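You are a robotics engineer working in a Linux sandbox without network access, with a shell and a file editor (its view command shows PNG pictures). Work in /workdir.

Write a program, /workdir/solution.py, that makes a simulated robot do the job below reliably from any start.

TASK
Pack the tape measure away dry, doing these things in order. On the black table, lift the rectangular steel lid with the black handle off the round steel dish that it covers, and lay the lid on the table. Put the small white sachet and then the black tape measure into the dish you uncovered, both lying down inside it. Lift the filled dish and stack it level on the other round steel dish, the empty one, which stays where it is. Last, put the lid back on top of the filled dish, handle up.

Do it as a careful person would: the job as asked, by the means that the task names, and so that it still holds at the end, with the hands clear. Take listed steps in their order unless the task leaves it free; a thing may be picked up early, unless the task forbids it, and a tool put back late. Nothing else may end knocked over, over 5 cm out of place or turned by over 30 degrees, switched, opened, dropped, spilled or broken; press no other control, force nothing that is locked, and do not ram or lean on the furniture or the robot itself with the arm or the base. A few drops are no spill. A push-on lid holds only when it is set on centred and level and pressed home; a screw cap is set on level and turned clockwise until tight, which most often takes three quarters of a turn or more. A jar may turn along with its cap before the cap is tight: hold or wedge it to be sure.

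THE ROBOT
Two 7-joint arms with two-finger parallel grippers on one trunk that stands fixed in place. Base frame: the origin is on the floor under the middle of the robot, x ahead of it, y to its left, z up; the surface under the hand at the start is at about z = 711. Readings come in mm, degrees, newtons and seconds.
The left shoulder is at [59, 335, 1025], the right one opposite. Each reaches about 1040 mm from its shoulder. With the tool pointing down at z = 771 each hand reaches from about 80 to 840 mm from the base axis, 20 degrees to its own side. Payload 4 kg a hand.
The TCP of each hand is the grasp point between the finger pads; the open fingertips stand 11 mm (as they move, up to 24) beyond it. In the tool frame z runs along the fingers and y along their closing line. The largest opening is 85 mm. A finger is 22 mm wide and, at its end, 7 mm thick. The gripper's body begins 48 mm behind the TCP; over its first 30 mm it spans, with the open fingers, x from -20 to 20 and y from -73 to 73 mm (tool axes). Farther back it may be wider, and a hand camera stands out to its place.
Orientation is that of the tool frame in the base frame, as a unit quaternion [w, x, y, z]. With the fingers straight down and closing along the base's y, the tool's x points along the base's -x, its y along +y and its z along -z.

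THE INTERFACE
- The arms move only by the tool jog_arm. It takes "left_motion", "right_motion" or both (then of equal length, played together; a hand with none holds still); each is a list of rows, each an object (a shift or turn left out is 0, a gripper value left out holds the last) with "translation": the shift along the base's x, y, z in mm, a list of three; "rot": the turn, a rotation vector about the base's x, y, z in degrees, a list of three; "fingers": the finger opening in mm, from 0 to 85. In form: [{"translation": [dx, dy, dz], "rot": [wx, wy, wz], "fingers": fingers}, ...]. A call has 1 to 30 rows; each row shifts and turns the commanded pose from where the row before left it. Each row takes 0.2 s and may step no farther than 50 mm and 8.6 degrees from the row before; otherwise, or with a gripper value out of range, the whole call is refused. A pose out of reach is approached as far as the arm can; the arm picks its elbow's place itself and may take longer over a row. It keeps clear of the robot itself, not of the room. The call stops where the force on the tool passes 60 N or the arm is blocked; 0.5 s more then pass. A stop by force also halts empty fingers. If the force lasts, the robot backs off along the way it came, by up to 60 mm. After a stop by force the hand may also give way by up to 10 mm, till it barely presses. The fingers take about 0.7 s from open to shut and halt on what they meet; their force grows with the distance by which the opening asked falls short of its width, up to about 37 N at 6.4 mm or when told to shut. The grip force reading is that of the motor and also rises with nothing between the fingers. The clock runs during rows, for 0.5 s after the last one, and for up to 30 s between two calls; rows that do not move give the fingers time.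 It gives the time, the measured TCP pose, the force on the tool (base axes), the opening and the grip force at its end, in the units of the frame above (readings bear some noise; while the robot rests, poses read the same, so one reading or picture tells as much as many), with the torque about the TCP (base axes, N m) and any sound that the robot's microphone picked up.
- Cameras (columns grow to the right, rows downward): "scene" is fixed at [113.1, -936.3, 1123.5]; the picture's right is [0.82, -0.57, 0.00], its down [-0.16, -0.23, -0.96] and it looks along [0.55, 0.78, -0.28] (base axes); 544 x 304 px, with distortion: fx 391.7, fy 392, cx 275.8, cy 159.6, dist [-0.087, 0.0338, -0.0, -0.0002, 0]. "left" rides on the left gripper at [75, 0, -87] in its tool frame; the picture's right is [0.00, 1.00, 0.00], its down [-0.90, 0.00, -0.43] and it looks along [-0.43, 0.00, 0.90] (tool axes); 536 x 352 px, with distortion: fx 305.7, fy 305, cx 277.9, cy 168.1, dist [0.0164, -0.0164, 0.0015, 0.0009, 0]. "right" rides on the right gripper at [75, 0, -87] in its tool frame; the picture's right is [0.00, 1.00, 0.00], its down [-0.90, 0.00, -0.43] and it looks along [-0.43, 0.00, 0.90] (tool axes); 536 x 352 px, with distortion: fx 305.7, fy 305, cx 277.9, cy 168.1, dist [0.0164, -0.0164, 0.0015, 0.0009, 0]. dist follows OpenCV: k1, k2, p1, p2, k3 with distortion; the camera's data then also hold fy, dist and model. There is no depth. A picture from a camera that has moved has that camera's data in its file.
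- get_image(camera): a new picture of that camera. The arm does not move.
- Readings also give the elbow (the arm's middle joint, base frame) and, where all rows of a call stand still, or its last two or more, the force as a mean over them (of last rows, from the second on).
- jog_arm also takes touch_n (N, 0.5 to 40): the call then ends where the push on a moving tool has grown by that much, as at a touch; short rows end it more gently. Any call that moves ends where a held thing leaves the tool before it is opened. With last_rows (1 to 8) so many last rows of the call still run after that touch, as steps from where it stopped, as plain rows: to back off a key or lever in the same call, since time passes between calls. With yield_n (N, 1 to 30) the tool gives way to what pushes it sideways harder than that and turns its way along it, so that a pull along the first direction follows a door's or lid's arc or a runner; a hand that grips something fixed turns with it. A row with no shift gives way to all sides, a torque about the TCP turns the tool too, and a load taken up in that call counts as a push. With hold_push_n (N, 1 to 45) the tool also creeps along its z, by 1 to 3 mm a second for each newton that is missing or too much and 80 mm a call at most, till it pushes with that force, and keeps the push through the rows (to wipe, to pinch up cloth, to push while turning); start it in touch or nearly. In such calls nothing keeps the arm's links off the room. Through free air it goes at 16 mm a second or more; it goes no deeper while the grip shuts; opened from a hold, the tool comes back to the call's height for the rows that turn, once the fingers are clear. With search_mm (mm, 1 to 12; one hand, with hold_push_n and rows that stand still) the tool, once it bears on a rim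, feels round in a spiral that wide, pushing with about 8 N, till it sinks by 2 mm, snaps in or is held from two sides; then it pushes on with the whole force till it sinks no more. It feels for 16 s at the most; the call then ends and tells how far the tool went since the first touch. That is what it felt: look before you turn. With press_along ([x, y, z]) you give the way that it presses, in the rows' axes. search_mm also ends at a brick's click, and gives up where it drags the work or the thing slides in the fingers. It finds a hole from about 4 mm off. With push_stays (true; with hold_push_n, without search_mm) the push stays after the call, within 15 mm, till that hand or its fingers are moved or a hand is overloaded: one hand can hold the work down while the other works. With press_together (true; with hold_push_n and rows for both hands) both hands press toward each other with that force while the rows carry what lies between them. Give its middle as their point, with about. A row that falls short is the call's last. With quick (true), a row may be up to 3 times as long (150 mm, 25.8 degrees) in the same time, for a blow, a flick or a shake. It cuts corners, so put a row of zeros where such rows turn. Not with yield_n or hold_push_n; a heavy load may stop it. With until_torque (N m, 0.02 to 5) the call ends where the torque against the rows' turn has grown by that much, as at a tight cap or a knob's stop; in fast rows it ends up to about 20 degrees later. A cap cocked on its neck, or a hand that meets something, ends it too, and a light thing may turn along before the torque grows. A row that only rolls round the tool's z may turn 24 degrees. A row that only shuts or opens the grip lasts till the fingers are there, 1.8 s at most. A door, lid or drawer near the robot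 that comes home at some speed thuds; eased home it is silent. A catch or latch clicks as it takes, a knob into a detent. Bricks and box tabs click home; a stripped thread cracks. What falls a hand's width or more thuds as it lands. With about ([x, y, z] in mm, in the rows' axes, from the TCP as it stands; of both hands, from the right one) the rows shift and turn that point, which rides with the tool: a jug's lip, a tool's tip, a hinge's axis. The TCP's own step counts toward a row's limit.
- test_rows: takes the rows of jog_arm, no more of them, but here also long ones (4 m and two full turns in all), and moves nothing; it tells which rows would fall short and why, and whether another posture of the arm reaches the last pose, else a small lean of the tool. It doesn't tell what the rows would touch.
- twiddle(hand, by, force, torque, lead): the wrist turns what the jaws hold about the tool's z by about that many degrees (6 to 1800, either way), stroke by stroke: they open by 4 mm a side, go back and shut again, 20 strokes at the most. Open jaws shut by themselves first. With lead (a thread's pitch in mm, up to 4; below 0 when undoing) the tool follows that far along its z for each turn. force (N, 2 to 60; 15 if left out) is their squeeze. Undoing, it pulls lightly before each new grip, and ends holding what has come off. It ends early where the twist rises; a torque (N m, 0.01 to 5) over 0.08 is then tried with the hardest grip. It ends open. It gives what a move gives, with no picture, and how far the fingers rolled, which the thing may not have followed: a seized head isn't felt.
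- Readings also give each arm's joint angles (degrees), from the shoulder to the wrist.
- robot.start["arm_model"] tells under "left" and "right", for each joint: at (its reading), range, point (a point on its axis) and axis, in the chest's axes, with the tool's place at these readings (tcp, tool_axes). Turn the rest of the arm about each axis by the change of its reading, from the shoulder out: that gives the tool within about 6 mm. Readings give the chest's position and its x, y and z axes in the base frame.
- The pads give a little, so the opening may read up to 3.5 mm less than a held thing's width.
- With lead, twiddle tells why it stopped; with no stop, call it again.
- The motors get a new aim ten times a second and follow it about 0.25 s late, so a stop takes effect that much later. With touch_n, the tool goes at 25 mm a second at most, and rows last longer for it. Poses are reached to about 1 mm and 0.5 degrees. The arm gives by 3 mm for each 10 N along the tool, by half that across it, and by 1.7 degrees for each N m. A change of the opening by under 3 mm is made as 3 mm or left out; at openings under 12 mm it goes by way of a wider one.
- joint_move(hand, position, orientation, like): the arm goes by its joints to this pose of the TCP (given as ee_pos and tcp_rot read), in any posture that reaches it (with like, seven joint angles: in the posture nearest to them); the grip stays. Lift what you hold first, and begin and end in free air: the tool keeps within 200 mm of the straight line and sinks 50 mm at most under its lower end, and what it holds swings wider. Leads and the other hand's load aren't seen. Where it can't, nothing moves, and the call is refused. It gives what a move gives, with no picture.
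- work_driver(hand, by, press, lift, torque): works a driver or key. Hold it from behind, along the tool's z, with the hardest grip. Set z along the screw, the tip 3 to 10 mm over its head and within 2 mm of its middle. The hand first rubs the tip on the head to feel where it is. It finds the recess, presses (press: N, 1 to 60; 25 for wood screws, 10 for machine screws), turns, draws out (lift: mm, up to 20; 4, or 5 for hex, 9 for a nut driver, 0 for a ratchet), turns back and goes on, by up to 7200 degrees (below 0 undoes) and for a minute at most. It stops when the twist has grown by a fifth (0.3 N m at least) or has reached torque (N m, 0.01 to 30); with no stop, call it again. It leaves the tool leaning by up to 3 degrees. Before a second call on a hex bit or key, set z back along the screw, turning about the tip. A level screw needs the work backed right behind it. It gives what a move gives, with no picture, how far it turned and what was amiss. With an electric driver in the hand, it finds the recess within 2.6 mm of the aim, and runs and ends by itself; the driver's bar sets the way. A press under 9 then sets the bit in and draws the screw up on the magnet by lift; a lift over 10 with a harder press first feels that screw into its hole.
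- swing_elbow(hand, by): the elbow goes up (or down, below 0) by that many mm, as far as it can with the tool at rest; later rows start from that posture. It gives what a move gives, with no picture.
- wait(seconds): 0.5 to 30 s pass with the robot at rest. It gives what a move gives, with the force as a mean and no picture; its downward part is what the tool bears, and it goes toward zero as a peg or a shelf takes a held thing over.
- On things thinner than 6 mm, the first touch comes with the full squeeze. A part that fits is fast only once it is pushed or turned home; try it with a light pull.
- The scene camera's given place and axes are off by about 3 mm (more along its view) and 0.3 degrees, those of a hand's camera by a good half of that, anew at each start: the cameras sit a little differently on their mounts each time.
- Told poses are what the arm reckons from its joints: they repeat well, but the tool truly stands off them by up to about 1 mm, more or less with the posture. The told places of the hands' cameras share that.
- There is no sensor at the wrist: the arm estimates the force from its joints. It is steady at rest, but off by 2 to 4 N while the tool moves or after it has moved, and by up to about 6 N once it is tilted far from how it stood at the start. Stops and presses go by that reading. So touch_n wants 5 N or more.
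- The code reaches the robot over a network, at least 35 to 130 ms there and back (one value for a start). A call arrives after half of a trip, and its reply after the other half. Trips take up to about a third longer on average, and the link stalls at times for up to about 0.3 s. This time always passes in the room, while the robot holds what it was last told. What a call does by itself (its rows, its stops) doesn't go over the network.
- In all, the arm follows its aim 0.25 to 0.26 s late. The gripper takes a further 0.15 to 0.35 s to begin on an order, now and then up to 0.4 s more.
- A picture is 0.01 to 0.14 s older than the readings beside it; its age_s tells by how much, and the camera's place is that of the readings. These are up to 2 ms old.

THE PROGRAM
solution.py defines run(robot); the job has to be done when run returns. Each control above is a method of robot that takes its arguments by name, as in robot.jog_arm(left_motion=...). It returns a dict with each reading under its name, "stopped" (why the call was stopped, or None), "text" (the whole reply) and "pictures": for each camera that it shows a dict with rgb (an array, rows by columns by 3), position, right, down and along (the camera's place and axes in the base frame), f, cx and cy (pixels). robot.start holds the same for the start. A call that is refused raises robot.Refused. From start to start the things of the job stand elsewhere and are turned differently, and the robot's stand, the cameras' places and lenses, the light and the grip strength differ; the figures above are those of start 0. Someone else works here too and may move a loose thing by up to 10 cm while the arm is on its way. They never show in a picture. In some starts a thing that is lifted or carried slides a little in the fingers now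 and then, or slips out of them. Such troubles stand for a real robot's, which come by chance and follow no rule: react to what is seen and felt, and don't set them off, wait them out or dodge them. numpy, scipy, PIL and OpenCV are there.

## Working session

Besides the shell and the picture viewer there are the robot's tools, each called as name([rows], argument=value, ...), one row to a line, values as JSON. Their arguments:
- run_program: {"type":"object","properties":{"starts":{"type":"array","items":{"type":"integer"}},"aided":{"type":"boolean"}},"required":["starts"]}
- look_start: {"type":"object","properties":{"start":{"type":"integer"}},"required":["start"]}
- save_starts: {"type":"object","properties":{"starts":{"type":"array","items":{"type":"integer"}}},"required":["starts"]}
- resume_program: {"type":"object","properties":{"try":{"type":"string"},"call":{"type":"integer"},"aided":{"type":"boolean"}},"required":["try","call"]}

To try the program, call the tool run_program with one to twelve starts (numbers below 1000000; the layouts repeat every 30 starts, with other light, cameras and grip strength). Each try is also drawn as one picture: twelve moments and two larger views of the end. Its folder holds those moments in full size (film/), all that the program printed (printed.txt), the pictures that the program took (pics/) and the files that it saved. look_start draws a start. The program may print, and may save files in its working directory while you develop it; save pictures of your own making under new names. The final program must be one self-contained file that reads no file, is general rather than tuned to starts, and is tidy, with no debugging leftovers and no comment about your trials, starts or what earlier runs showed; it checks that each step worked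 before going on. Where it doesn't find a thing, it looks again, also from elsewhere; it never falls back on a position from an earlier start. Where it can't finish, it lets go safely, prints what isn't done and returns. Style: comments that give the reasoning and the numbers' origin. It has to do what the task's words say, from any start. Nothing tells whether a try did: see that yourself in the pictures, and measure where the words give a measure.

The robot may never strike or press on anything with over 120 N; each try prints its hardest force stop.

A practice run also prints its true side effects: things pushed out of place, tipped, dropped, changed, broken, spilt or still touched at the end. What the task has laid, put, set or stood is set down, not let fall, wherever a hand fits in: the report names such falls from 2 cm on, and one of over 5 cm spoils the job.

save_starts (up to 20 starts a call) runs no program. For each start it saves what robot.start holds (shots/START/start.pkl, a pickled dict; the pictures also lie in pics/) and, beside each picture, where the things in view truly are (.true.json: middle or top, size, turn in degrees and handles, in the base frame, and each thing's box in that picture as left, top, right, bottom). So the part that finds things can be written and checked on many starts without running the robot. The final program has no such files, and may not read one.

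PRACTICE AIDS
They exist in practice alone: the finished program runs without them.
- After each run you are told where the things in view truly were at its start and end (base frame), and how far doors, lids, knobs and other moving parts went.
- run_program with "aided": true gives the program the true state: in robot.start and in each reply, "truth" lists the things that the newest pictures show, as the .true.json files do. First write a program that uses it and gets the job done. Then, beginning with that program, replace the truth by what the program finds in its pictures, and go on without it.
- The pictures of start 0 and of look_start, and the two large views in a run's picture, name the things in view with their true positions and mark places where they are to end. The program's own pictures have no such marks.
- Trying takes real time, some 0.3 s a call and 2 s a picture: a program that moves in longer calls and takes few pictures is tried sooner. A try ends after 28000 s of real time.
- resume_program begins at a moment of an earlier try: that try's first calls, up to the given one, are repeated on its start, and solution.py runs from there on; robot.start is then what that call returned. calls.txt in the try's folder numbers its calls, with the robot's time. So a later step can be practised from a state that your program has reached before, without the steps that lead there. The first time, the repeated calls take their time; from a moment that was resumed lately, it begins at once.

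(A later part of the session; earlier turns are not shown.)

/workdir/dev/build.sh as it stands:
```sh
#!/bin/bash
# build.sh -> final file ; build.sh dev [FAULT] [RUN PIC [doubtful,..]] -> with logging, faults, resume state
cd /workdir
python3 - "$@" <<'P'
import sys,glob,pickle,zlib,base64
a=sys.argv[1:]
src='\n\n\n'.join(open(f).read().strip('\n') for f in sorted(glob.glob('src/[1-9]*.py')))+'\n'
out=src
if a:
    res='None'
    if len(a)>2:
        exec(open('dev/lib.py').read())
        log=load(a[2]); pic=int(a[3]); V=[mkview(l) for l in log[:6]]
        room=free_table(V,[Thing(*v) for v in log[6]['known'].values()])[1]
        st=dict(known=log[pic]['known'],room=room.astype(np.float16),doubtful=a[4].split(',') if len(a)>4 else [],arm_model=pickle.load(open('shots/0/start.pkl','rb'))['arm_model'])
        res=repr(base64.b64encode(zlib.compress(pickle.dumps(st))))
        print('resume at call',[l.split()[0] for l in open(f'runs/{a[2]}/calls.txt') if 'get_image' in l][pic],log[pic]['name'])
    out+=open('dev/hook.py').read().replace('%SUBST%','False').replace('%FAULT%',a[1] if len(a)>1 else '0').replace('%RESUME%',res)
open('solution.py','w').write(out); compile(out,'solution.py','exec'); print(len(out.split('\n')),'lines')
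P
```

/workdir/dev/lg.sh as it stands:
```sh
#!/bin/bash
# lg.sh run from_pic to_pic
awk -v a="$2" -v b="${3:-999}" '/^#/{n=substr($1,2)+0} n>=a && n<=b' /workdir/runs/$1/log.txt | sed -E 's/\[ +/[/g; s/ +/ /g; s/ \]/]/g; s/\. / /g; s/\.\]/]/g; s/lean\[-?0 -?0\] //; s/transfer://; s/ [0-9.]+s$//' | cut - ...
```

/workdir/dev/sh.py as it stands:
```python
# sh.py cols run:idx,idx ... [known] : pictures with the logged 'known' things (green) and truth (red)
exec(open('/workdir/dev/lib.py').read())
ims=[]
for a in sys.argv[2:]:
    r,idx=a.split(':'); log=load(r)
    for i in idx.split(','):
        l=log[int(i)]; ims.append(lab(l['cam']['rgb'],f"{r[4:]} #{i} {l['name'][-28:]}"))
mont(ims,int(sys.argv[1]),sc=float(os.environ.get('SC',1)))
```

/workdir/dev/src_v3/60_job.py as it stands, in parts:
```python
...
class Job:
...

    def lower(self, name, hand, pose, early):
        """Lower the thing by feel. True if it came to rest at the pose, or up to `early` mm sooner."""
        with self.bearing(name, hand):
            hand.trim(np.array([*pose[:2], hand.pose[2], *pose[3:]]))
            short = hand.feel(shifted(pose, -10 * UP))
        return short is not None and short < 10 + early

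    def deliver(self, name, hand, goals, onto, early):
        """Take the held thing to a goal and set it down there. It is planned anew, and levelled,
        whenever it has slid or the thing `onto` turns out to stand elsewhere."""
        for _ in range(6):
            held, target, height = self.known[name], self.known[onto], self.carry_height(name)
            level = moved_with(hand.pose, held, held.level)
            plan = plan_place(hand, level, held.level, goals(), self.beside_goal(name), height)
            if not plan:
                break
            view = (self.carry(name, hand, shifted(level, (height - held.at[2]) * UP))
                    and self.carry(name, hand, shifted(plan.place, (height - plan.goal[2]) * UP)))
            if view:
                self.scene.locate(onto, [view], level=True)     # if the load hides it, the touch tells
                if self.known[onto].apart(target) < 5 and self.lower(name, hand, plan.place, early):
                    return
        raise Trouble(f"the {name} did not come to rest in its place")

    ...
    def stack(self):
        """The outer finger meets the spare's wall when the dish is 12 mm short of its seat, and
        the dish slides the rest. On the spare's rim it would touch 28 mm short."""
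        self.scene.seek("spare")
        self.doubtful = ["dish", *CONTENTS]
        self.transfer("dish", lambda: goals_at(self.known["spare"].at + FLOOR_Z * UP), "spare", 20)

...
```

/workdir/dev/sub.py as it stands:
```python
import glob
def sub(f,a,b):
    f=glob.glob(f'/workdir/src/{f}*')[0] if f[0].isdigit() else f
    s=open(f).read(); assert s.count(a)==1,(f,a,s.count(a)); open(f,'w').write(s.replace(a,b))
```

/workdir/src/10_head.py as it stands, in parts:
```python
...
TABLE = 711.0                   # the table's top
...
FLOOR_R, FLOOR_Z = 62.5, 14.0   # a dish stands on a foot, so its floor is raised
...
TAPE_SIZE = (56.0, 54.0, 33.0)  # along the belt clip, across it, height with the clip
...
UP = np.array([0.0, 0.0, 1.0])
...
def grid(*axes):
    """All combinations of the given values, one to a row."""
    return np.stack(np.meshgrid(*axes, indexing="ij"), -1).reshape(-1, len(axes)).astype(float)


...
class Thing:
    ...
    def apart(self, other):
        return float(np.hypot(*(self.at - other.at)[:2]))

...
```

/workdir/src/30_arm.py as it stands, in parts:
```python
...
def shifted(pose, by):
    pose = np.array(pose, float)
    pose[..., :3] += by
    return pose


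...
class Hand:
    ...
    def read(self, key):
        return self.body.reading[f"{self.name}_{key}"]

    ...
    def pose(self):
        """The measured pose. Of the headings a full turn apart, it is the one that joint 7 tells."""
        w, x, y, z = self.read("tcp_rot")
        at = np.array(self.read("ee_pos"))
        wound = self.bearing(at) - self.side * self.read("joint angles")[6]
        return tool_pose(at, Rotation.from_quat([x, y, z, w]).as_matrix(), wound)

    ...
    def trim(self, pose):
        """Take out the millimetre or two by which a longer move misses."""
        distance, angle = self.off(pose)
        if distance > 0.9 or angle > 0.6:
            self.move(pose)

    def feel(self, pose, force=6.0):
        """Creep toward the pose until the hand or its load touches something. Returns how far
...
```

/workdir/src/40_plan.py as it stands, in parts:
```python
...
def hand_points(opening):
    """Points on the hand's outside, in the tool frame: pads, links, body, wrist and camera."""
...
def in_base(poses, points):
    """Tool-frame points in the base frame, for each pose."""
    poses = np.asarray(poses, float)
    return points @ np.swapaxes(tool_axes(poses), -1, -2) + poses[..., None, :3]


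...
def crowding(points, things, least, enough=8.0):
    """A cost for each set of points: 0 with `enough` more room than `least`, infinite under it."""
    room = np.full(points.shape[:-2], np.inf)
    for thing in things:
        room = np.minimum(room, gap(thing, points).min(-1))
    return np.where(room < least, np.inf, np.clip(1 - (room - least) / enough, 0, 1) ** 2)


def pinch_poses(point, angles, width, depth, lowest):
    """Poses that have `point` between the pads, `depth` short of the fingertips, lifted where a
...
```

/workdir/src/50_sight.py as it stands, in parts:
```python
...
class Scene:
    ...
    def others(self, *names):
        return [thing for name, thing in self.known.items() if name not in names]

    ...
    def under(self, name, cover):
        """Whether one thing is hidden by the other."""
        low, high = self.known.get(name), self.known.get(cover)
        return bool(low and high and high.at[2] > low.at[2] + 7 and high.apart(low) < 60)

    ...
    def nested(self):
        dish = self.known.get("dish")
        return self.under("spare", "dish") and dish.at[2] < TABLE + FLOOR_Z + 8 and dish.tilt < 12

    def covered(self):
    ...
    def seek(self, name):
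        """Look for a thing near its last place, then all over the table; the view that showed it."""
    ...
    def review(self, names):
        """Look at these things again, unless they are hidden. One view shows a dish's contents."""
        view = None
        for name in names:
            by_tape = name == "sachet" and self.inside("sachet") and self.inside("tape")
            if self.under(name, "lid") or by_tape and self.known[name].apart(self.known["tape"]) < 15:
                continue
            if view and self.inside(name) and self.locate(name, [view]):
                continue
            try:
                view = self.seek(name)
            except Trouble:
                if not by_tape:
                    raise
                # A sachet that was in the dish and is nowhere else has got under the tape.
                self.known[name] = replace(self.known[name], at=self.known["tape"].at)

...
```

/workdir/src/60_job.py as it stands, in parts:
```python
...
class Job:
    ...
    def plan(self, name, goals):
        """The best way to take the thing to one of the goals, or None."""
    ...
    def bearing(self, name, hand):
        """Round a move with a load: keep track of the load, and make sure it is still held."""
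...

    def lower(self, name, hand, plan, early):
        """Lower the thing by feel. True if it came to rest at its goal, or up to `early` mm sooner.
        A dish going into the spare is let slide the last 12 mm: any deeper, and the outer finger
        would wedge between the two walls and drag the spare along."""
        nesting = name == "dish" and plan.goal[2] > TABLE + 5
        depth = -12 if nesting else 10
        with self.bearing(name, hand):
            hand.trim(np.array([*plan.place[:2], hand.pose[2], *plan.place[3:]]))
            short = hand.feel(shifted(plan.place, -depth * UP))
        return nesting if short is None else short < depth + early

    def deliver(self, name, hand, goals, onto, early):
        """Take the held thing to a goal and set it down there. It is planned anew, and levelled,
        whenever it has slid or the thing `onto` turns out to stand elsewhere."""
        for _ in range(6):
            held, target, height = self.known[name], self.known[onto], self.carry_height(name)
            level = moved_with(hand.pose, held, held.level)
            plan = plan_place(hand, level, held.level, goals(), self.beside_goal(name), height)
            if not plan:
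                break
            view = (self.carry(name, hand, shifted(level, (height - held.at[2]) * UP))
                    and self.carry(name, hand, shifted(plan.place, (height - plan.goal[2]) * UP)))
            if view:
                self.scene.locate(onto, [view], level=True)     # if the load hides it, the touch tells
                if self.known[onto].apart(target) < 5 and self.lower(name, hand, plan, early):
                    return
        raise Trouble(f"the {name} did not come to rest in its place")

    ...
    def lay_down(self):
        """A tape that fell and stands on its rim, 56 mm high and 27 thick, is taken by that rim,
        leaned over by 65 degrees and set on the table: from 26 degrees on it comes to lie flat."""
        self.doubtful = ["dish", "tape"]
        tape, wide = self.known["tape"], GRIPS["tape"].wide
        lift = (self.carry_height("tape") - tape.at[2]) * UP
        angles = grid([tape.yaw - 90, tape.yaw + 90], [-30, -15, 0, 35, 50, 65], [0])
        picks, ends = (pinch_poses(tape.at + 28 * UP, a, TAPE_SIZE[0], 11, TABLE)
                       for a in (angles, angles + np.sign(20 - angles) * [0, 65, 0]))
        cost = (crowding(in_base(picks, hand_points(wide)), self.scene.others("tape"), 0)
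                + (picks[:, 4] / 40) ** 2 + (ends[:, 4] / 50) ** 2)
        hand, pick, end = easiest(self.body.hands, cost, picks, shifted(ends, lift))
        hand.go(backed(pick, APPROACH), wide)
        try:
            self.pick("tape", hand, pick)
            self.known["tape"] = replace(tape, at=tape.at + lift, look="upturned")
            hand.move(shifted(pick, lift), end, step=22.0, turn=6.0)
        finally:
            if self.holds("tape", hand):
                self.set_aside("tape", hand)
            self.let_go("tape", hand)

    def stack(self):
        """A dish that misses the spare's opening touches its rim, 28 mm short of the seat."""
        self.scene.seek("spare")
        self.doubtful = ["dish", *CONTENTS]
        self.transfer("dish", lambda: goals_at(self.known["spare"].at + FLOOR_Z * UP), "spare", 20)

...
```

```bash
cd /workdir && for r in 122 124; do echo == $r; n=$(grep -n 'stack/transfer:dish/deliver' runs/021_start$r/log.txt | tail -1 | cut -d: -f1); tail -n +$((n-2)) runs/021_start$r/log.txt | head -24 | sed -E 's/\[ +/[/g; s/ +/ /g' | cut -c1-170; done; echo; grep -B3 -A6 'neither hand' runs/021_start121/log.txt | sed -E 's/\[ +/[/g; s/ +/ /g' | cut -c1-150 | head -40
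```

```text
== 122
#45 t272 stack/transfer:dish/deliver/carry l [758. 129. 812. -71. -0. 21.] w3.2
 held tilt0 s0.58/t1 s0.59/t2 err[-2.5 3.8 -1.9] dyaw-0 ttilt1 g38
#46 t274 stack/transfer:dish/deliver/carry l [797. 150. 812. -72. -0. 21.] w3.2
 held tilt0 s0.58/t1 s0.61/t1 err[-2.3 4.6 -1.7] dyaw-0 ttilt1 g38
 loc spare ok [861.9 171.2 711. ] y0 lean[0. 0.] s0.66 err[1.9 -2.8 0. ] dyaw0 ttilt0 moved3 0.2s
 feel() -> None at [796.9 150. 778.6] F[-0.6 1.8 -2.5] w3.2
#47 t283 review/seek:dish/look_near l [816. 193. 890. -75. 15. 15.] w85.3
 loc tape ok [845.4 200.1 748.5] y408 lean[0. 0.] s0.82 err[0.4 0.1 8. ] dyaw-0 ttilt6 BAD moved13 0.7s
 loc sachet ok [891.8 164.7 748.5] y224 lean[0. 0.] s0.70 err[2.8 -3.3 4.5] dyaw2 ttilt6 moved2 0.3s
 loc dish ok [861.6 164. 734.5] y50 lean[-6.2 0.6] s0.85 err[1.8 -2.7 5.4] dyaw0 ttilt6 moved9 1.3s
 loc tape ok [845.3 200. 748.5] y408 lean[0. 0.] s0.82 err[0.3 0. 8. ] dyaw-0 ttilt6 BAD moved0 0.7s
 loc sachet ok [891.9 164.7 748.5] y224 lean[0. 0.] s0.70 err[2.9 -3.3 4.5] dyaw2 ttilt6 moved0 0.3s
#48 t288 stack/seek:spare/look_near l [814. 192. 861. -75. 15. 15.] w85.3
 loc spare NOTFOUND [861.9 171.2 711. ] y0 lean[0. 0.] s0.66 err[3.9 -1.8 0. ] dyaw0 ttilt0 moved0 0.7s
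#49 t292 stack/seek:spare/look_near l [808. 311. 894. -45. 45. -15.] w85.3
 loc spare NOTFOUND [861.9 171.2 711. ] y0 lean[0. 0.] s0.66 err[3.9 -1.8 0. ] dyaw0 ttilt0 moved0 0.6s
#50 t298 stack/seek:spare/look_everywhere/survey l [469. 210. 1030. 0. 25. 0.] w85.3
#51 t300 stack/seek:spare/look_everywhere/survey l [641. 210. 1029. 0. 25. -0.] w85.3
#52 t303 stack/seek:spare/look_everywhere/survey l [790. 210. 1030. 0. 33. -0.] w85.3
#53 t317 stack/seek:spare/look_everywhere/survey r [470. -110. 1030. -1. 25. 0.] w85.0
#54 t320 stack/seek:spare/look_everywhere/survey r [640. -110. 1030. 0. 25. -0.] w85.0
#55 t322 stack/seek:spare/look_everywhere/survey r [790. -111. 1030. 0. 33. -0.] w85.0
 loc spare [50, 51, 52, 53, 54, 55] ok [863.1 179.3 722. ] y0 lean[4.5 -3.1] s0.56 err[1.9 8.7 -7.1] dyaw0 ttilt6 BAD moved8 1.7s
#56 t328 stack/seek:spare/look_everywhere/look_near r [780. 158. 857. 15. 35. 0.] w85.0
== 124
#43 t266 stack/transfer:dish/deliver/carry l [732. 218. 811. 6. 0. -21.] w5.2
 held tilt0 s0.76/t2 s0.74/t1 err[0.8 2.5 4.5] dyaw-0 ttilt1 g19
#44 t268 stack/transfer:dish/deliver/carry l [764. 236. 811. 5. 0. -21.] w5.2
 held tilt0 s0.73/t0 s0.74/t1 err[1.2 3. 4.2] dyaw-0 ttilt1 g19
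 loc spare ok [772.7 166.2 711. ] y0 lean[0. 0.] s0.66 err[0.7 2.2 0. ] dyaw0 ttilt0 moved3 0.2s
 feel() -> None at [765.1 235.3 777.2] F[3.5 0.3 -3.1] w5.2
#45 t277 review/seek:dish/look_near l [740. 205. 889. -0. 15. -15.] w85.2
 loc dish NOTFOUND [772.1 163. 738.1] y-0 lean[-0.2 0.1] s0.66 err[4.1 -0.9 9.1] dyaw-0 ttilt5 BAD moved0 0.3s
#46 t280 review/seek:dish/look_near l [635. 101. 923. 0. 45. 15.] w85.2
 loc tape ok [794.6 182.8 748.9] y-46 lean[0. 0.] s0.80 err[0.6 1.8 6.4] dyaw-1 ttilt9 BAD moved8 0.5s
 loc sachet ok [738.9 184.8 748.9] y13 lean[0. 0.] s0.64 err[-2.1 1.8 3.9] dyaw-1 ttilt6 moved6 0.4s
 loc dish ok [762.7 163.3 734.9] y0 lean[-1.3 5.1] s0.87 err[-3.4 -0.2 5.8] dyaw0 ttilt5 moved9 1.2s
 loc tape ok [794.6 182.8 748.9] y-46 lean[0. 0.] s0.80 err[0.6 1.8 6.4] dyaw-1 ttilt9 BAD moved0 0.4s
 loc sachet ok [738.9 184.8 748.9] y13 lean[0. 0.] s0.64 err[-2.1 1.8 3.9] dyaw-1 ttilt6 moved0 0.4s
#47 t287 stack/seek:spare/look_near l [712. 166. 859. 0. 25. -0.] w85.2
 loc spare NOTFOUND [772.7 166.2 711. ] y0 lean[0. 0.] s0.66 err[0.7 2.2 0. ] dyaw0 ttilt0 moved0 0.5s
#48 t291 stack/seek:spare/look_near l [757. 285. 917. 15. 5. -30.] w85.2
 loc spare NOTFOUND [772.7 166.2 711. ] y0 lean[0. 0.] s0.66 err[0.7 2.2 0. ] dyaw0 ttilt0 moved0 0.6s
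#49 t295 stack/seek:spare/look_everywhere/survey l [470. 210. 1030. -0. 25. 0.] w85.2
#50 t298 stack/seek:spare/look_everywhere/survey l [640. 210. 1030. 0. 25. -0.] w85.2
#51 t301 stack/seek:spare/look_everywhere/survey l [790. 209. 1029. -0. 33. 0.] w85.2
#52 t316 stack/seek:spare/look_everywhere/survey r [470. -110. 1030. 0. 25. 0.] w85.2
#53 t319 stack/seek:spare/look_everywhere/survey r [640. -110. 1030. -0. 25. -0.] w85.2
#54 t321 stack/seek:spare/look_everywhere/survey r [791. -110. 1029. -0. 33. 0.] w85.2

#31 t237 review/seek:tape/look_for_tumbled/look_round r [516. -64. 871. 45. 35. 30.] w85.3
 loc tape [29, 30, 31] NOTFOUND [531.6 8.6 771. ] y120 lean[-0.1 -0.3] s0.82 err[22.5 -43.4 32.5] dyaw22 ttilt80 BAD moved0 1.4s
 tumbled standing 3 [510.7 47.6 725. ] y21 s0.61 err[1.7 -4.4 -13.5] dyaw-77 ttilt80 
 TROUBLE neither hand reaches there
#32 t242 review/seek:dish/look_near r [523. -7. 854. 45. 25. 15.] w85.3
 loc dish ok [535.6 62.8 711. ] y0 lean[0. 0.] s0.86 err[-0.4 -1.2 0. ] dyaw0 ttilt0 moved0 0.3s
#33 t245 review/seek:tape/look_near r [517. -5. 876. 45. 15. 15.] w85.3
 loc tape NOTFOUND [510.7 47.6 725. ] y21 lean[0. 0.] s0.61 err[1.7 -4.4 -13.5] dyaw-77 ttilt80 BAD moved0 0.6s
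#34 t249 review/seek:tape/look_near r [413. 117. 930. 45. 15. -30.] w85.3
 loc tape ok [501.9 65.7 723.2] y120 lean[10.1 1.3] s0.70 err[-6.8 10.8 -15.5] dyaw22 ttilt80 BAD moved20 0.5s
--
#52 t358 review/seek:tape/look_for_tumbled/look_round r [399. 55. 870. 45. 35. -30.] w85.3
 loc tape [50, 51, 52] NOTFOUND [509.8 51.2 725. ] y19 lean[0. 0.] s0.67 err[0.8 -0.8 -13.5] dyaw-78 ttilt80 BAD moved0 1.3s
 tumbled standing 2 [511.4 45.3 725. ] y25 s0.55 err[2.4 -6.7 -13.5] dyaw-72 ttilt80 
 TROUBLE neither hand reaches there
#53 t364 review/seek:dish/look_near r [484. 72. 862. 45. 15. -15.] w85.3
 loc dish ok [535.2 63.4 711. ] y0 lean[0. 0.] s0.73 err[-0.8 -0.6 0. ] dyaw0 ttilt0 moved2 0.3s
#54 t369 review/seek:tape/look_near r [460. 52. 875. 45. 15. -15.] w85.3
 loc tape NOTFOUND [511.4 45.3 725. ] y25 lean[0. 0.] s0.55 err[2.4 -6.7 -13.5] dyaw-72 ttilt80 BAD moved0 0.6s
#55 t373 review/seek:tape/look_near r [580. -53. 931. 45. 15. 29.] w85.3
 loc tape NOTFOUND [511.4 45.3 725. ] y25 lean[0. 0.] s0.55 err[2.4 -6.7 -13.5] dyaw-72 ttilt80 BAD moved0 0.6s
--
#61 t409 review/seek:tape/look_for_tumbled/look_round l [510. -1. 906. -30. -5. 15.] w85.3
 loc tape [59, 60, 61] NOTFOUND [511.4 45.3 725. ] y25 lean[0. 0.] s0.55 err[2.4 -6.7 -13.5] dyaw-72 ttilt80 BAD moved0 1.2s
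 tumbled standing 3 [510.2 51. 725. ] y199 s0.65 err[1.2 -1. -13.5] dyaw102 ttilt80 
 TROUBLE neither hand reaches there
#62 t414 review/seek:dish/look_near l [531. 66. 871. -30. 5. 0.] w85.3
 loc dish ok [532.9 65.1 711. ] y0 lean[0. 0.] s0.80 err[-3.1 1.1 0. ] dyaw0 ttilt0 moved3 0.3s
#63 t416 review/seek:tape/look_near l [504. 54. 884. -30. 5. -0.] w85.3
 loc tape NOTFOUND [510.2 51. 725. ] y199 lean[0. 0.] s0.65 err[1.2 -1. -13.5] dyaw102 ttilt80 BAD moved0 0.6s
#64 t421 review/seek:tape/look_near l [492. 199. 912. -30. 35. -30.] w85.3
 loc tape NOTFOUND [510.2 51. 725. ] y199 lean[0. 0.] s0.65 err[1.2 -1. -13.5] dyaw102 ttilt80 BAD moved0 0.5s
```

```bash
cd /workdir && grep -l press_level runs/*/log.txt; cat > /tmp/e4.py <<'P'
exec(open('dev/sub.py').read())
sub('60','''    def lower(self, name, hand, plan, early):
        """Lower the thing by feel. True if it came to rest at its goal, or up to `early` mm sooner.
        A dish going into the spare is let slide the last 12 mm: any deeper, and the outer finger
        would wedge between the two walls and drag the spare along."""
        nesting = name == "dish" and plan.goal[2] > TABLE + 5
        depth = -12 if nesting else 10
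        with self.bearing(name, hand):
            hand.trim(np.array([*plan.place[:2], hand.pose[2], *plan.place[3:]]))
            short = hand.feel(shifted(plan.place, -depth * UP))
        return nesting if short is None else short < depth + early
''','''    def lower(self, name, hand, pose, early):
        """Lower the thing by feel. True if it came to rest at the pose, or up to `early` mm sooner."""
        with self.bearing(name, hand):
            hand.trim(np.array([*pose[:2], hand.pose[2], *pose[3:]]))
            short = hand.feel(shifted(pose, -10 * UP))
        return short is not None and short < 10 + early
''')
sub('60','self.lower(name, hand, plan, early)','self.lower(name, hand, plan.place, early)')
sub('60','''        """A dish that misses the spare's opening touches its rim, 28 mm short of the seat."""
        self.scene.seek("spare")
''','''        """The outer finger meets the spare's wall when the dish is 12 mm short of its seat, and
        the dish slides the rest. On the spare's rim it would touch 28 mm short."""
        self.scene.review(["spare"])
''')
sub('50','''        dish = self.known.get("dish")
        return self.under("spare", "dish") and dish.at[2] < TABLE + FLOOR_Z + 8 and dish.tilt < 12
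''','''        """Whether the dish is in the spare, seated or wedged; one that rides on the rim leans more."""
        dish, spare = self.known.get("dish"), self.known.get("spare")
        return self.under("spare", "dish") and dish.apart(spare) < 35 and dish.tilt < 12
''')
sub('50','''            if self.under(name, "lid") or by_tape and self.known[name].apart(self.known["tape"]) < 15:
                continue
''','''            if (self.under(name, "lid") or self.under(name, "dish")
                    or by_tape and self.known[name].apart(self.known["tape"]) < 15):
                continue
''')
sub('60','''        angles = grid([tape.yaw - 90, tape.yaw + 90], [-30, -15, 0, 35, 50, 65], [0])
        picks, ends = (pinch_poses(tape.at + 28 * UP, a, TAPE_SIZE[0], 11, TABLE)
                       for a in (angles, angles + np.sign(20 - angles) * [0, 65, 0]))
        cost = (crowding(in_base(picks, hand_points(wide)), self.scene.others("tape"), 0)
                + (picks[:, 4] / 40) ** 2 + (ends[:, 4] / 50) ** 2)
''','''        options = grid([tape.yaw - 90, tape.yaw + 90], [-30, -15, 0, 35, 50, 65], [0], [11, 6, 1])
        angles, depth = options[:, :3], options[:, 3:]      # a shallow grip stays over a dish's wall
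        picks, ends = (pinch_poses(tape.at + 28 * UP, a, TAPE_SIZE[0], depth, TABLE)
                       for a in (angles, angles + np.sign(20 - angles) * [0, 65, 0]))
        cost = (crowding(in_base(picks, hand_points(wide)), self.scene.others("tape"), 0)
                + (picks[:, 4] / 40) ** 2 + (ends[:, 4] / 50) ** 2 - depth[:, 0] / 8)
''')
P
python3 /tmp/e4.py && dev/build.sh dev 0 021_start122 47 dish,tape,sachet
```

```text
runs/011_start37/log.txt
runs/012_start117/log.txt
runs/012_start95/log.txt
runs/015_start106/log.txt
resume at call 207 review/seek:dish/look_near
1791 lines
```

```bash
cd /workdir && python3 /tmp/e3.py && dev/build.sh dev 0 021_start122 47 dish,tape,sachet; for r in 011_start37 012_start117 012_start95; do grep -B3 -A4 press_level runs/$r/log.txt | grep 'loc dish' | sed -E 's/\[ +/[/g; s/ +/ /g' | cut -c1-120; echo; done
```

```text
resume at call 207 review/seek:dish/look_near
1794 lines
 loc dish ok [466.9 -103.8 727.1] y30 lean[-1.2 3.1] s0.90 err[-1. 1.7 -0.9] dyaw0 ttilt4 moved3 0.3s
 loc dish ok [467.5 -106.6 728.5] y30 lean[-1.4 3.1] s0.80 err[-0.4 -1.1 0.5] dyaw0 ttilt4 moved3 0.3s
 loc dish ok [470.8 -104.2 725. ] y30 lean[0. 0.] s0.87 err[-0.2 -1.2 0. ] dyaw0 ttilt0 moved4 0.4s

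 loc dish ok [936.1 213.7 731.5] y-10 lean[2.5 3.3] s0.86 err[-2.7 2.8 3.4] dyaw0 ttilt4 moved2 0.3s
 loc dish ok [940.2 209.3 725. ] y-10 lean[0. 0.] s0.77 err[-1.8 0.3 0. ] dyaw0 ttilt0 moved6 0.3s

 loc dish ok [937.9 239.2 730.2] y-30 lean[3.5 0.5] s0.95 err[0.1 -2.1 2.2] dyaw0 ttilt4 moved10 1.2s
 loc dish ok [938.7 240.4 729.5] y-30 lean[3.3 1.1] s0.87 err[1.1 -0.8 1.5] dyaw0 ttilt4 moved1 0.3s
 loc dish ok [939.7 235.8 728.5] y-30 lean[1.5 0.4] s0.94 err[0.9 -2.7 3.5] dyaw0 ttilt0 moved5 0.3s
```

resume_program(try="021_start122", call=207, aided=true)

```text
start 122: the program ran to its end; ended at 348 s after 50 calls; force stops 0; side effects: none; picture: runs/022_start122/film.png
truly, at the start (base frame, mm): parts bath lid middle [536.0, 63.0, 772.0], turned 90.0 degrees; black card table top [616.0, -66.0, 711.0], turned 90.0 degrees; desiccant sachet middle [759.0, 11.0, 713.0], turned 169.0 degrees; steel parts dish middle [536.0, 63.0, 732.0], turned 90.0 degrees; tape measure middle [469.0, -102.0, 728.0], turned -138.0 degrees; steel parts dish middle [860.0, 174.0, 732.0], turned -101.0 degrees; tape hook middle [442.0, -94.0, 725.0], slid to -0.0 (shut 0.0, open 210.0); tape lock slide middle [453.0, -79.0, 725.0], slid to 0.0 (shut 0.0, open 6.0); mobile phone middle [631.0, -121.0, 716.0], turned 57.0 degrees; yellow square head middle [338.0, -190.0, 721.0], slid to -0.0 (shut -20.0, open 301.0); combination square middle [331.0, -40.0, 717.0], turned 76.0 degrees; sway bar middle [768.0, -490.0, 757.0], turned 99.0 degrees; loom connector middle [828.0, -320.0, 802.0], turned to -1.1 degrees (shut -15.0, open 60.0); short bush bracket middle [327.0, -419.0, 780.0], turned to 0.0 degrees (shut 0.0, open 45.0); test supply middle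 [513.0, 540.0, 763.0], turned 90.0 degrees
truly, at the end (base frame, mm): parts bath lid middle [858.0, 173.0, 790.0], turned 170.0 degrees; black card table top [616.0, -66.0, 711.0], turned 90.0 degrees; desiccant sachet middle [888.0, 175.0, 741.0], turned -133.0 degrees; steel parts dish middle [859.0, 174.0, 746.0], turned 139.0 degrees; tape measure middle [842.0, 203.0, 756.0], turned 52.0 degrees; steel parts dish middle [860.0, 174.0, 732.0], turned -98.0 degrees; short bush bracket middle [327.0, -419.0, 780.0], turned to 0.0 degrees (shut 0.0, open 45.0); blue bleed nipple cap middle [577.0, -470.0, 788.0], turned 99.0 degrees; test supply middle [513.0, 540.0, 763.0], turned 90.0 degrees; test supply plug middle [367.0, 670.0, 811.0], turned 90.0 degrees; far sway bar arm middle [234.0, -544.0, 753.0], turned to -0.0 degrees (shut 0.0, open 25.0); yellow square head middle [338.0, -190.0, 721.0], slid to -0.0 (shut -20.0, open 301.0); sway bar middle [768.0, -490.0, 757.0], turned 99.0 degrees
truly, parts that move: tape hook slides from 0 (shut) to 210 (open) mm: -0 at the start, -0 to -0 on the way, -0 at the end; tape lock slide slides from 0 (shut) to 6 (open) mm: 0 at the start, 0 to 0 on the way, 0 at the end; yellow square head slides from -20 (shut) to 301 (open) mm: -0 at the start, -0 to -0 on the way, -0 at the end; loom connector turns from -15 (shut) to 60 (open) degrees: -1.1 at the start, -1.1 to -1.1 on the way, -1.1 at the end; short bush bracket turns from 0 (shut) to 45 (open) degrees: 0 at the start, 0 to 0 on the way, 0 at the end; far sway bar arm turns from 0 (shut) to 25 (open) degrees: -0 at the start, -0 to -0 on the way, -0 at the end; caliper slider slides from 0 (shut) to 150 (open) mm: 55 at the start, 55 to 55 on the way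, 55 at the end; loom tail turns from -50 (shut) to 50 (open) degrees: 0 at the start, 0 to 0 on the way, 0 at the end
The tape measure is packed away.
bad 0 notfound 1 slid 0 pics 10
```

```bash
cd /workdir && dev/lg.sh 022_start122 0 9 | cut -c1-140 | grep -v 'loc tape\|loc sachet'; grep -A3 'FAULT pack' runs/021_start121/log.txt | cut -c1-100; dev/build.sh dev 0 021_start121 $(grep -A3 'FAULT pack' runs/021_start121/log.txt | grep -o '^#[0-9]*' | head -1 | tr -d '#') dish,tape
```

```text
#0 t286 review/seek:dish/look_near l [816 193 889 -75 15 15] w85.3
 loc dish ok [861.9 164 734.2] y50 lean[-6.5 -0.2] s0.85 err[1.8 -2.6 5.1] dyaw0 ttilt6 moved9
#1 t300 press_level r [811 58 858 -12 28 25] w0.0
 loc dish ok [861.2 166.7 729.8] y50 lean[-5.5 -0.2] s0.91 err[1.2 -0.3 0.7] dyaw0 ttilt6 moved3
#2 t311 review/seek:dish/look_near r [779 145 865 15 35 0] w85.3
 loc dish ok [860.2 173.6 725] y50 s0.90 err[1.2 -0.4 0] dyaw0 ttilt0 moved7
 plan lid l c1.8 pick[645 242 752 -15 20 0] place[858 174 812 -10 20 0] goal[860 174 771 170 0]
#3 t320 cover/lid/reach_for l [620 248 822 -15 20 0] w31.7
 loc lid ok [647 241.3 711] y165 s0.93 err[4 0.3 0] dyaw0 ttilt0 moved0
 feel() -> None at [644.7 241.3 752.1] F[-1.9 0.5 1.3] w31.7
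#4 t325 cover/lid/pick l [645 241 752 -15 20 0] w31.7
 near lid s1.00 err[4 0.3 0] dyaw0 ttilt0
 grip 0 -> 8.6 g42
#5 t327 cover/lid/deliver/carry l [644 242 836 -15 20 0] w8.6
 held tilt0 s0.97/t1 s0.96/t0 err[3.7 -0.5 0.4] dyaw0 ttilt0 g42
#6 t329 cover/lid/deliver/carry l [716 219 835 -13 20 -0] w8.6
 held tilt0 s0.96/t1 s0.96/t1 err[3.4 -0.1 -0.3] dyaw-0 ttilt0 g42
#7 t331 cover/lid/deliver/carry l [787 196 835 -12 20 0] w8.6
 held tilt0 s0.94/t1 s0.94/t1 err[3.3 -0.1 0.5] dyaw0 ttilt0 g42
#8 t332 cover/lid/deliver/carry l [858 174 836 -10 20 -0] w8.6
 held tilt0 s1.00/t1 s1.00/t1 err[3.2 0.6 -0.2] dyaw0 ttilt0 g42
 loc dish NOTFOUND [860.2 173.6 725] y50 s0.90 err[1.2 -0.4 0] dyaw0 ttilt0 moved0
 feel() -> 10.7 at [857.4 173.4 812.8] F[-1.2 1.2 1.1] w8.6
#9 t343 review/seek:lid/look_near l [798 190 959 -15 25 -0] w85.3
 loc lid ok [859.4 174.7 771] y170 s0.99 err[1.4 1.7 0] dyaw-0 ttilt3 moved1
   FAULT pack:tape 0.73
   TROUBLE injected
   TROUBLE the tape slipped out of the fingers
#23 t193 review/seek:dish/look_near r [527.  10. 862.  30.  15.  15.] w85.3
resume at call 111 review/seek:dish/look_near
1794 lines
```

resume_program(try="021_start121", call=111, aided=true)

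```text
start 121: the program ran to its end; ended at 409 s after 155 calls; force stops 0; side effects: none; picture: runs/023_start121/film.png
truly, at the start (base frame, mm): parts bath lid middle [536.0, 63.0, 772.0], turned 90.0 degrees; black card table top [616.0, -66.0, 711.0], turned 90.0 degrees; desiccant sachet middle [844.0, 206.0, 713.0], turned -13.0 degrees; steel parts dish middle [536.0, 63.0, 732.0], turned 90.0 degrees; tape measure middle [487.0, -159.0, 728.0], turned 117.0 degrees; steel parts dish middle [638.0, 280.0, 732.0], turned 24.0 degrees; tape lock slide middle [513.0, -149.0, 725.0], slid to 0.0 (shut 0.0, open 6.0); tape hook middle [502.0, -135.0, 725.0], slid to -0.0 (shut 0.0, open 210.0); mobile phone middle [631.0, -121.0, 716.0], turned 57.0 degrees; yellow square head middle [338.0, -190.0, 721.0], slid to 0.0 (shut -20.0, open 301.0); combination square middle [331.0, -40.0, 717.0], turned 76.0 degrees; sway bar middle [768.0, -490.0, 757.0], turned 99.0 degrees; short bush bracket middle [327.0, -419.0, 780.0], turned to 0.0 degrees (shut 0.0, open 45.0); test supply middle [513.0, 540.0, 763.0], turned 90.0 degrees; loom connector middle [828.0, -320.0, 802.0], turned to -1.1 degrees (shut -15.0, open 60.0)
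truly, at the end (base frame, mm): parts bath lid middle [636.0, 277.0, 793.0], turned 120.0 degrees; black card table top [616.0, -66.0, 711.0], turned 90.0 degrees; steel parts dish middle [638.0, 280.0, 746.0], turned 90.0 degrees; steel parts dish middle [638.0, 280.0, 732.0], turned 24.0 degrees; short bush bracket middle [327.0, -419.0, 780.0], turned to 0.0 degrees (shut 0.0, open 45.0); blue bleed nipple cap middle [577.0, -470.0, 788.0], turned 99.0 degrees; test supply middle [513.0, 540.0, 763.0], turned 90.0 degrees; test supply plug middle [367.0, 670.0, 811.0], turned 90.0 degrees; far sway bar arm middle [234.0, -544.0, 753.0], turned to -0.0 degrees (shut 0.0, open 25.0); yellow square head middle [338.0, -190.0, 721.0], slid to 0.0 (shut -20.0, open 301.0); sway bar middle [768.0, -490.0, 757.0], turned 99.0 degrees; red test probe middle [750.0, 497.0, 722.0], turned -90.0 degrees
truly, parts that move: tape lock slide slides from 0 (shut) to 6 (open) mm: 0 at the start, 0 to 0.3 on the way, 0 at the end; tape hook slides from 0 (shut) to 210 (open) mm: -0 at the start, -0 to -0 on the way, -0 at the end; yellow square head slides from -20 (shut) to 301 (open) mm: 0 at the start, 0 to 0 on the way, 0 at the end; short bush bracket turns from 0 (shut) to 45 (open) degrees: 0 at the start, 0 to 0 on the way, 0 at the end; loom connector turns from -15 (shut) to 60 (open) degrees: -1.1 at the start, -1.1 to -1.1 on the way, -1.1 at the end; far sway bar arm turns from 0 (shut) to 25 (open) degrees: -0 at the start, -0 to -0 on the way, -0 at the end; caliper slider slides from 0 (shut) to 150 (open) mm: 55 at the start, 55 to 55 on the way, 55 at the end; loom tail turns from -50 (shut) to 50 (open) degrees: 0 at the start, 0 to 0 on the way, 0 at the end
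The tape measure is packed away.
bad 0 notfound 5 slid 0 pics 34
```

```bash
cd /workdir && dev/lg.sh 023_start121 0 40 | grep -E 'plan|loc tape ok|loc sachet|feel|tumbled|TROUB' | cut -c1-150; echo; dev/lg.sh 021_start126 22 50 | grep -E 'plan|loc tape|loc sachet|feel|FAULT' | cut -c1-150; python3 dev/sh.py 3 023_start121:26,27,33 021_start126:40,49,56
```

```text
#3 t212 review/seek:tape/look_for_tumbled/look_round r [468 -28 978 30 25 -0] w85.3
#4 t215 review/seek:tape/look_for_tumbled/look_round r [485 140 950 30 5 -30] w85.3
#5 t219 review/seek:tape/look_for_tumbled/look_round r [621 -96 950 30 5 30] w85.3
 tumbled standing 2 [509.4 48.5 725] y21 s0.58 err[0.4 -3.5 -13.5] dyaw-77 ttilt80 
#6 t228 review/seek:tape/look_for_tumbled/look_round r [505 -4 905 30 15 15] w85.3
#7 t232 review/seek:tape/look_for_tumbled/look_round r [443 108 889 30 15 -30] w85.3
#8 t241 review/seek:tape/look_for_tumbled/look_round l [428 28 892 -75 5 31] w85.3
 tumbled standing 2 [509 50.8 725] y20 s0.50 err[0 -1.2 -13.5] dyaw-78 ttilt80 
 feel() -> 7.6 at [506.4 57.3 767.6] F[0.7 -0.7 4.4] w78.9
 feel(12.0,) -> None at [409.3 -38.3 741.5] F[1.5 -0.4 7.9] w56.8
 loc tape ok [401.9 -22.1 711] y103 s0.85 err[-2.1 0.9 -0.5] dyaw1 ttilt0 moved13
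 loc tape ok [402.2 -22.3 711] y103 s0.83 err[-1.8 0.7 -0.5] dyaw1 ttilt0 moved0
 plan tape l c3.2 pick[402 -22 735 13 -0 0] place[556 77 749 -150 -0 0] goal[556 77 725 300 0]
 loc tape ok [399 -24.6 711] y102 s0.82 err[-5 -1.6 -0.5] dyaw0 ttilt0 moved4
 feel() -> None at [399.3 -24.6 734.5] F[-0.4 0.1 1.2] w77.9
 feel() -> 13.9 at [555.2 77.1 752.6] F[1.3 -0.9 0.5] w56.1
 loc tape ok [555.2 78.3 725] y-61 s0.88 err[5.2 4.3 -2.5] dyaw0 ttilt5 moved1
 plan dish l c4.4 pick[537 141 751 -0 -0 -22] place[638 356 765 -0 -0 -22] goal[638 283 725 0 0]
 feel() -> None at [532.9 137.3 750.4] F[-0.5 -0.8 1.2] w20.1
 feel() -> None at [638.7 356.3 777.5] F[-0.3 -1.1 -0.3] w5.1
 loc tape ok [651.7 284 739] y-63 s0.86 err[-0.3 -1 -2.5] dyaw-0 ttilt5 moved5
 loc sachet ok [603.1 298.3 739] y185 s0.60 err[-3.9 0.3 0] dyaw-0 ttilt0 moved31
 plan lid l c0.2 pick[742 95 752 -60 5 0] place[634 280 812 -60 5 0] goal[635 280 771 120 0]
 feel() -> None at [740.7 95.6 750.9] F[0.9 -0.8 1.2] w31.6
 feel() -> 14.1 at [633.7 282 815.5] F[-0.6 -0.3 -1.3] w8.8

 loc sachet ok [897.4 114.7 711] y129 s0.91 err[-0.6 -0.3 0] dyaw-1 ttilt0 moved2
 plan sachet l c5.2 pick[889 111 736 24 42 0] place[604 70 750 45 42 0] goal[610 77 725 150 0]
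 loc sachet ok [897.5 114.5 711] y129 s0.83 err[-0.5 -0.5 0] dyaw-1 ttilt0 moved0
 feel() -> None at [888.8 110.1 734.4] F[1.6 -0.6 0.5] w60.5
 feel() -> 12.8 at [889.2 109.1 732.3] F[1 -0.6 0.1] w60.5
 feel() -> 9.7 at [604 69.1 749.6] F[0.9 0.7 1.2] w34.0
 loc sachet ok [611.4 76.3 725] y148 s0.69 err[0.4 -1.7 0] dyaw1 ttilt0 moved1
 loc tape ok [504.6 -135.9 711] y118 s0.83 err[-2.4 -0.9 -0.5] dyaw-0 ttilt0 moved1
 plan tape r c4.5 pick[506 -138 745 28 -0 14] place[563 60 759 -0 -0 14] goal[563 63 725 90 2]
 loc tape ok [503.1 -133.9 711] y118 s0.83 err[-3.9 1.1 -0.5] dyaw0 ttilt0 moved2
 feel() -> None at [504.6 -134.9 745.3] F[1 -0.9 0.4] w78.5
 FAULT pack:tape 0.91
 loc tape ok [560.5 61.9 725] y96 s0.96 err[-1.5 0.9 -0.5] dyaw1 ttilt0 moved18
 loc tape ok [560.1 62.1 725] y96 s0.96 err[-1.9 1.1 -0.5] dyaw1 ttilt0 moved0
 plan tape l c1.9 pick[560 62 749 6 -0 0] place[563 65 749 -0 -0 0] goal[563 65 725 90 2]
 loc tape ok [558.3 60.5 725] y95 s0.87 err[-3.7 -0.5 -0.5] dyaw-0 ttilt0 moved2
 feel() -> None at [558.8 61.3 750] F[0 -0.7 1.2] w78.5
 feel() -> 13.9 at [564.1 65.5 753.8] F[0.8 -0.3 0.5] w56.1
 loc tape ok [562.2 65.8 725] y90 s0.93 err[-4.8 -0.2 -2.5] dyaw1 ttilt5 moved2
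 plan dish l c4.4 pick[549 1 751 -30 -0 22] place[498 213 765 -30 -0 22] goal[534 276 725 0 0]
 feel() -> None at [549 1.3 751.2] F[-0.2 -0.3 0.8] w19.7
 feel() -> None at [498.4 213.6 777.7] F[0.1 -0.2 -2.2] w4.8
 loc tape ok [511.7 280.5 739] y92 s0.91 err[-5.3 1.5 -2.5] dyaw-0 ttilt5 moved3
 loc sachet ok [563 290.9 739] y154 s0.77 err[0 -0.1 0] dyaw-0 ttilt0 moved3
 plan lid l c0.2 pick[759 241 752 90 -0 0] place[534 276 812 90 -0 0] goal[534 276 771 90 0]
 feel() -> None at [759.7 240.2 752.7] F[1 -0.5 -0.3] w32.0
```

View /workdir/dev/v.png

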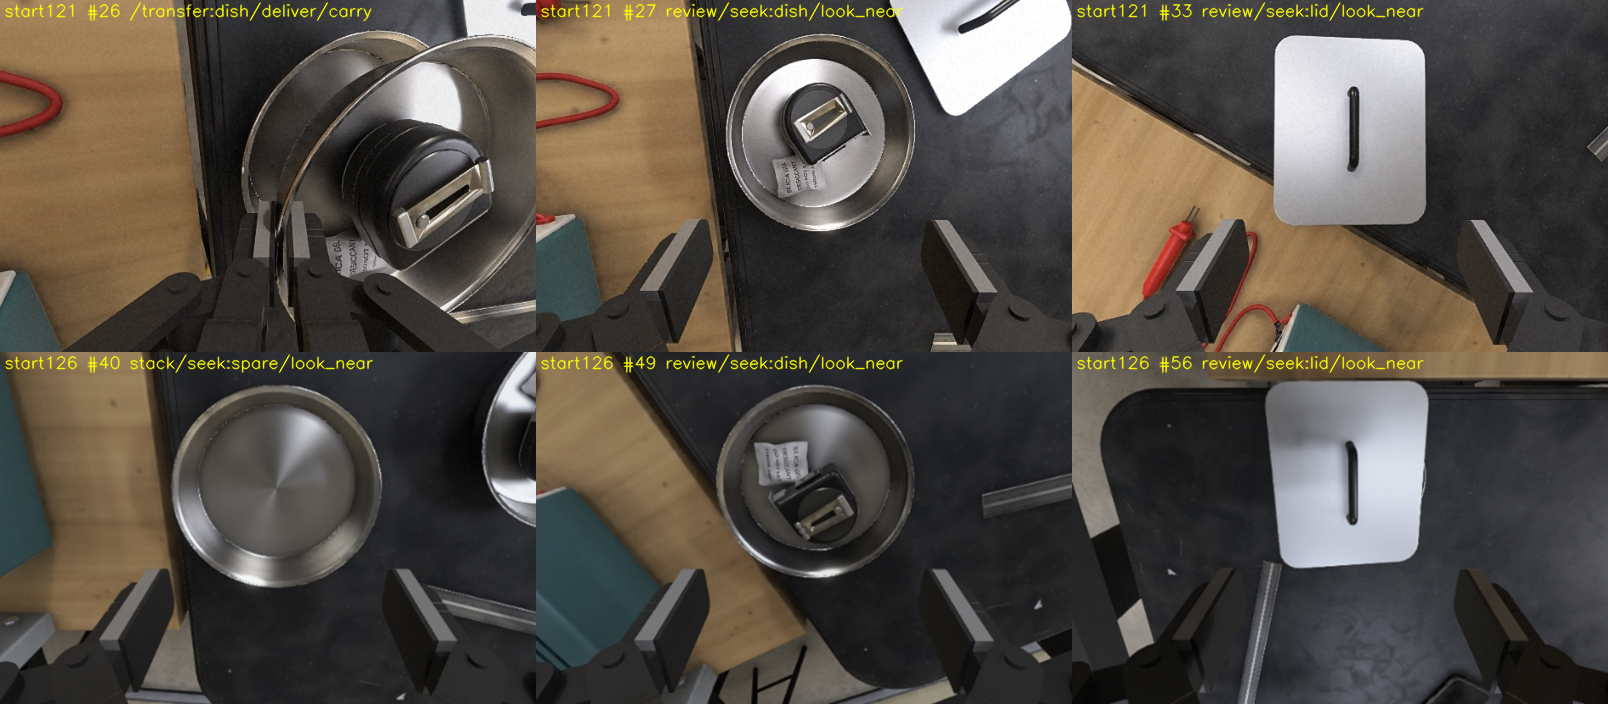

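```bash
cd /workdir && ls dev; grep -l plan_transfer dev/*.py; grep -l "job.plan\|\.plan(" dev/*.py
```

```text
build.sh
camu.py
hook.py
lay.py
lg.sh
lib.py
mont.py
mot0.py
o1.txt
o2.txt
plantest.py
replay.py
sh.py
sheet.py
sheet0.png
sheet12.png
sheet16.png
sheet20.png
sheet24.png
sheet28.png
sheet4.png
sheet8.png
sheetA.png
sheetB.png
src_v1
src_v2
src_v3
sub.py
t1.py
t10.py
t11.py
t12.py
t13.py
t14.py
t15.py
t16.py
t17.py
t18.py
t2.py
t3.py
t4.py
t5.py
t6.py
t7.py
t8.py
t9.py
table.py
tum.py
v.png
v1.png
v2.png
dev/hook.py
dev/plantest.py
```

```bash
cd /workdir && cat dev/plantest.py; cat dev/replay.py | head -50
```

```text
import pickle,json,time,sys
exec(''.join(open(f'src/{n}.py').read() for n in ('10_head','30_arm','40_plan')))
np.set_printoptions(suppress=True,precision=0,linewidth=200)
class Rb: pass
for s in range(30):
    rb=Rb(); rb.start=pickle.load(open(f'shots/{s}/start.pkl','rb')); B=Body(rb)
    th=json.load(open(f'shots/{s}/pics/000_left.true.json'))['things']
    T=lambda k,t:Thing(k,np.array([*t['centre'][:2],t['foot_top_z'][0]]),t['yaw'])
    g=lambda n,k:[T(k,t) for t in th if t['name']==n]
    lid=g('parts bath lid','lid')[0]; d1,d2=sorted(g('steel parts dish','dish'),key=lambda d:d.apart(lid)); sa=g('desiccant sachet','sachet')[0]; ta=g('tape measure','tape')[0]
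    if s==0: print([(h.shoulder,h.upper,h.fore,h.length,h.pose) for h in B.hands])
    t0=time.time(); z=lambda h,p,q:0
    out=[]
    def rep(n,p):
        out.append(f"{n} None" if p is None else f"{n} {p.hand.name[0]} c{p.cost:.1f} {p.pick[3:]}>{p.place[3]:.0f}")
    p=plan_transfer(B.hands,sa,goals_inside('sachet',d1,[]),[d1,d2,ta],[d1,d2,ta],767,z); rep('sa',p)
    sa2=Thing('sachet',p.goal[:3],p.goal[3])
    p=plan_transfer(B.hands,ta,goals_inside('tape',d1,[sa2]),[d1,d2],[d1,d2,sa2],767,z); rep('ta',p)
    ta2=Thing('tape',p.goal[:3],p.goal[3])
    p=plan_transfer(B.hands,d1,goals_at(d2.at+28*UP),[ta2,d2],[],767,z); rep('di',p)
    p=plan_transfer(B.hands,lid,goals_at(d2.at+61*UP),[],[],790,z); rep('li',p)
    print(s,' | '.join(out),'%.1fs'%(time.time()-t0))
# replay.py RUN... : run the present Scene.locate on logged pictures
exec(open('/workdir/dev/lib.py').read())
def cmp(th,T):
    T=[t for t in T if t.kind==th.kind]
    if not T: return ' (no truth)'
    c=th.to_base(HH[th.kind]*UP)-HH[th.kind]*UP; t=min(T,key=lambda t:np.linalg.norm(t.at-c)); dy=wrap(th.yaw-t.yaw,SHAPES[t.kind].period)
    return f" err{c-t.at} dyaw{dy:.0f} tilt{th.tilt:.1f}/{t.score}"+(' BAD' if np.linalg.norm(c-t.at)>6 or abs(dy)>8 or abs(t.score-th.tilt)>3 else '')
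for r in sys.argv[1:]:
    log=load(r); V=[mkview(l) for l in log[:6]]; T=[t for l in log[:6] for t in truths(l['truth'] or [])]
    sc=Scene(None)
    for n in ('lid','spare','sachet','tape'):
        t0=time.time(); ok=sc.locate(n,V,True); print(r[4:],'survey',n,ok and f"s{sc.known[n].score:.2f}"+cmp(sc.known[n],T),'%.1fs'%(time.time()-t0))
    for i,l in enumerate(log[6:],6):
        nm=l['name']; names=[]
        if 'reach_for' in nm: names=[nm.split('transfer:')[1].split('/')[0]]
        elif 'seek:' in nm: names=[nm.split('seek:')[1].split('/')[0]]
        elif nm.startswith('pack') and 'look_at' in nm: names=['dish',nm.split(':')[1].split('/')[0]]
        elif nm=='stack/look_at': names=['dish','tape','sachet']
        elif nm in('uncover/look_at','cover/look_at'): names=['lid']
        sc=Scene(None); sc.known={k:Thing(*v) for k,v in l['known'].items()}
        for t in sc.known.values(): t.score=1
        for n in names:
            t0=time.time(); ok=sc.locate(n,[mkview(l)]); print('  ',i,nm[-22:],n,ok and f"s{sc.known[n].score:.2f}"+cmp(sc.known[n],truths(l['truth'] or [])),'%.1fs'%(time.time()-t0))
```

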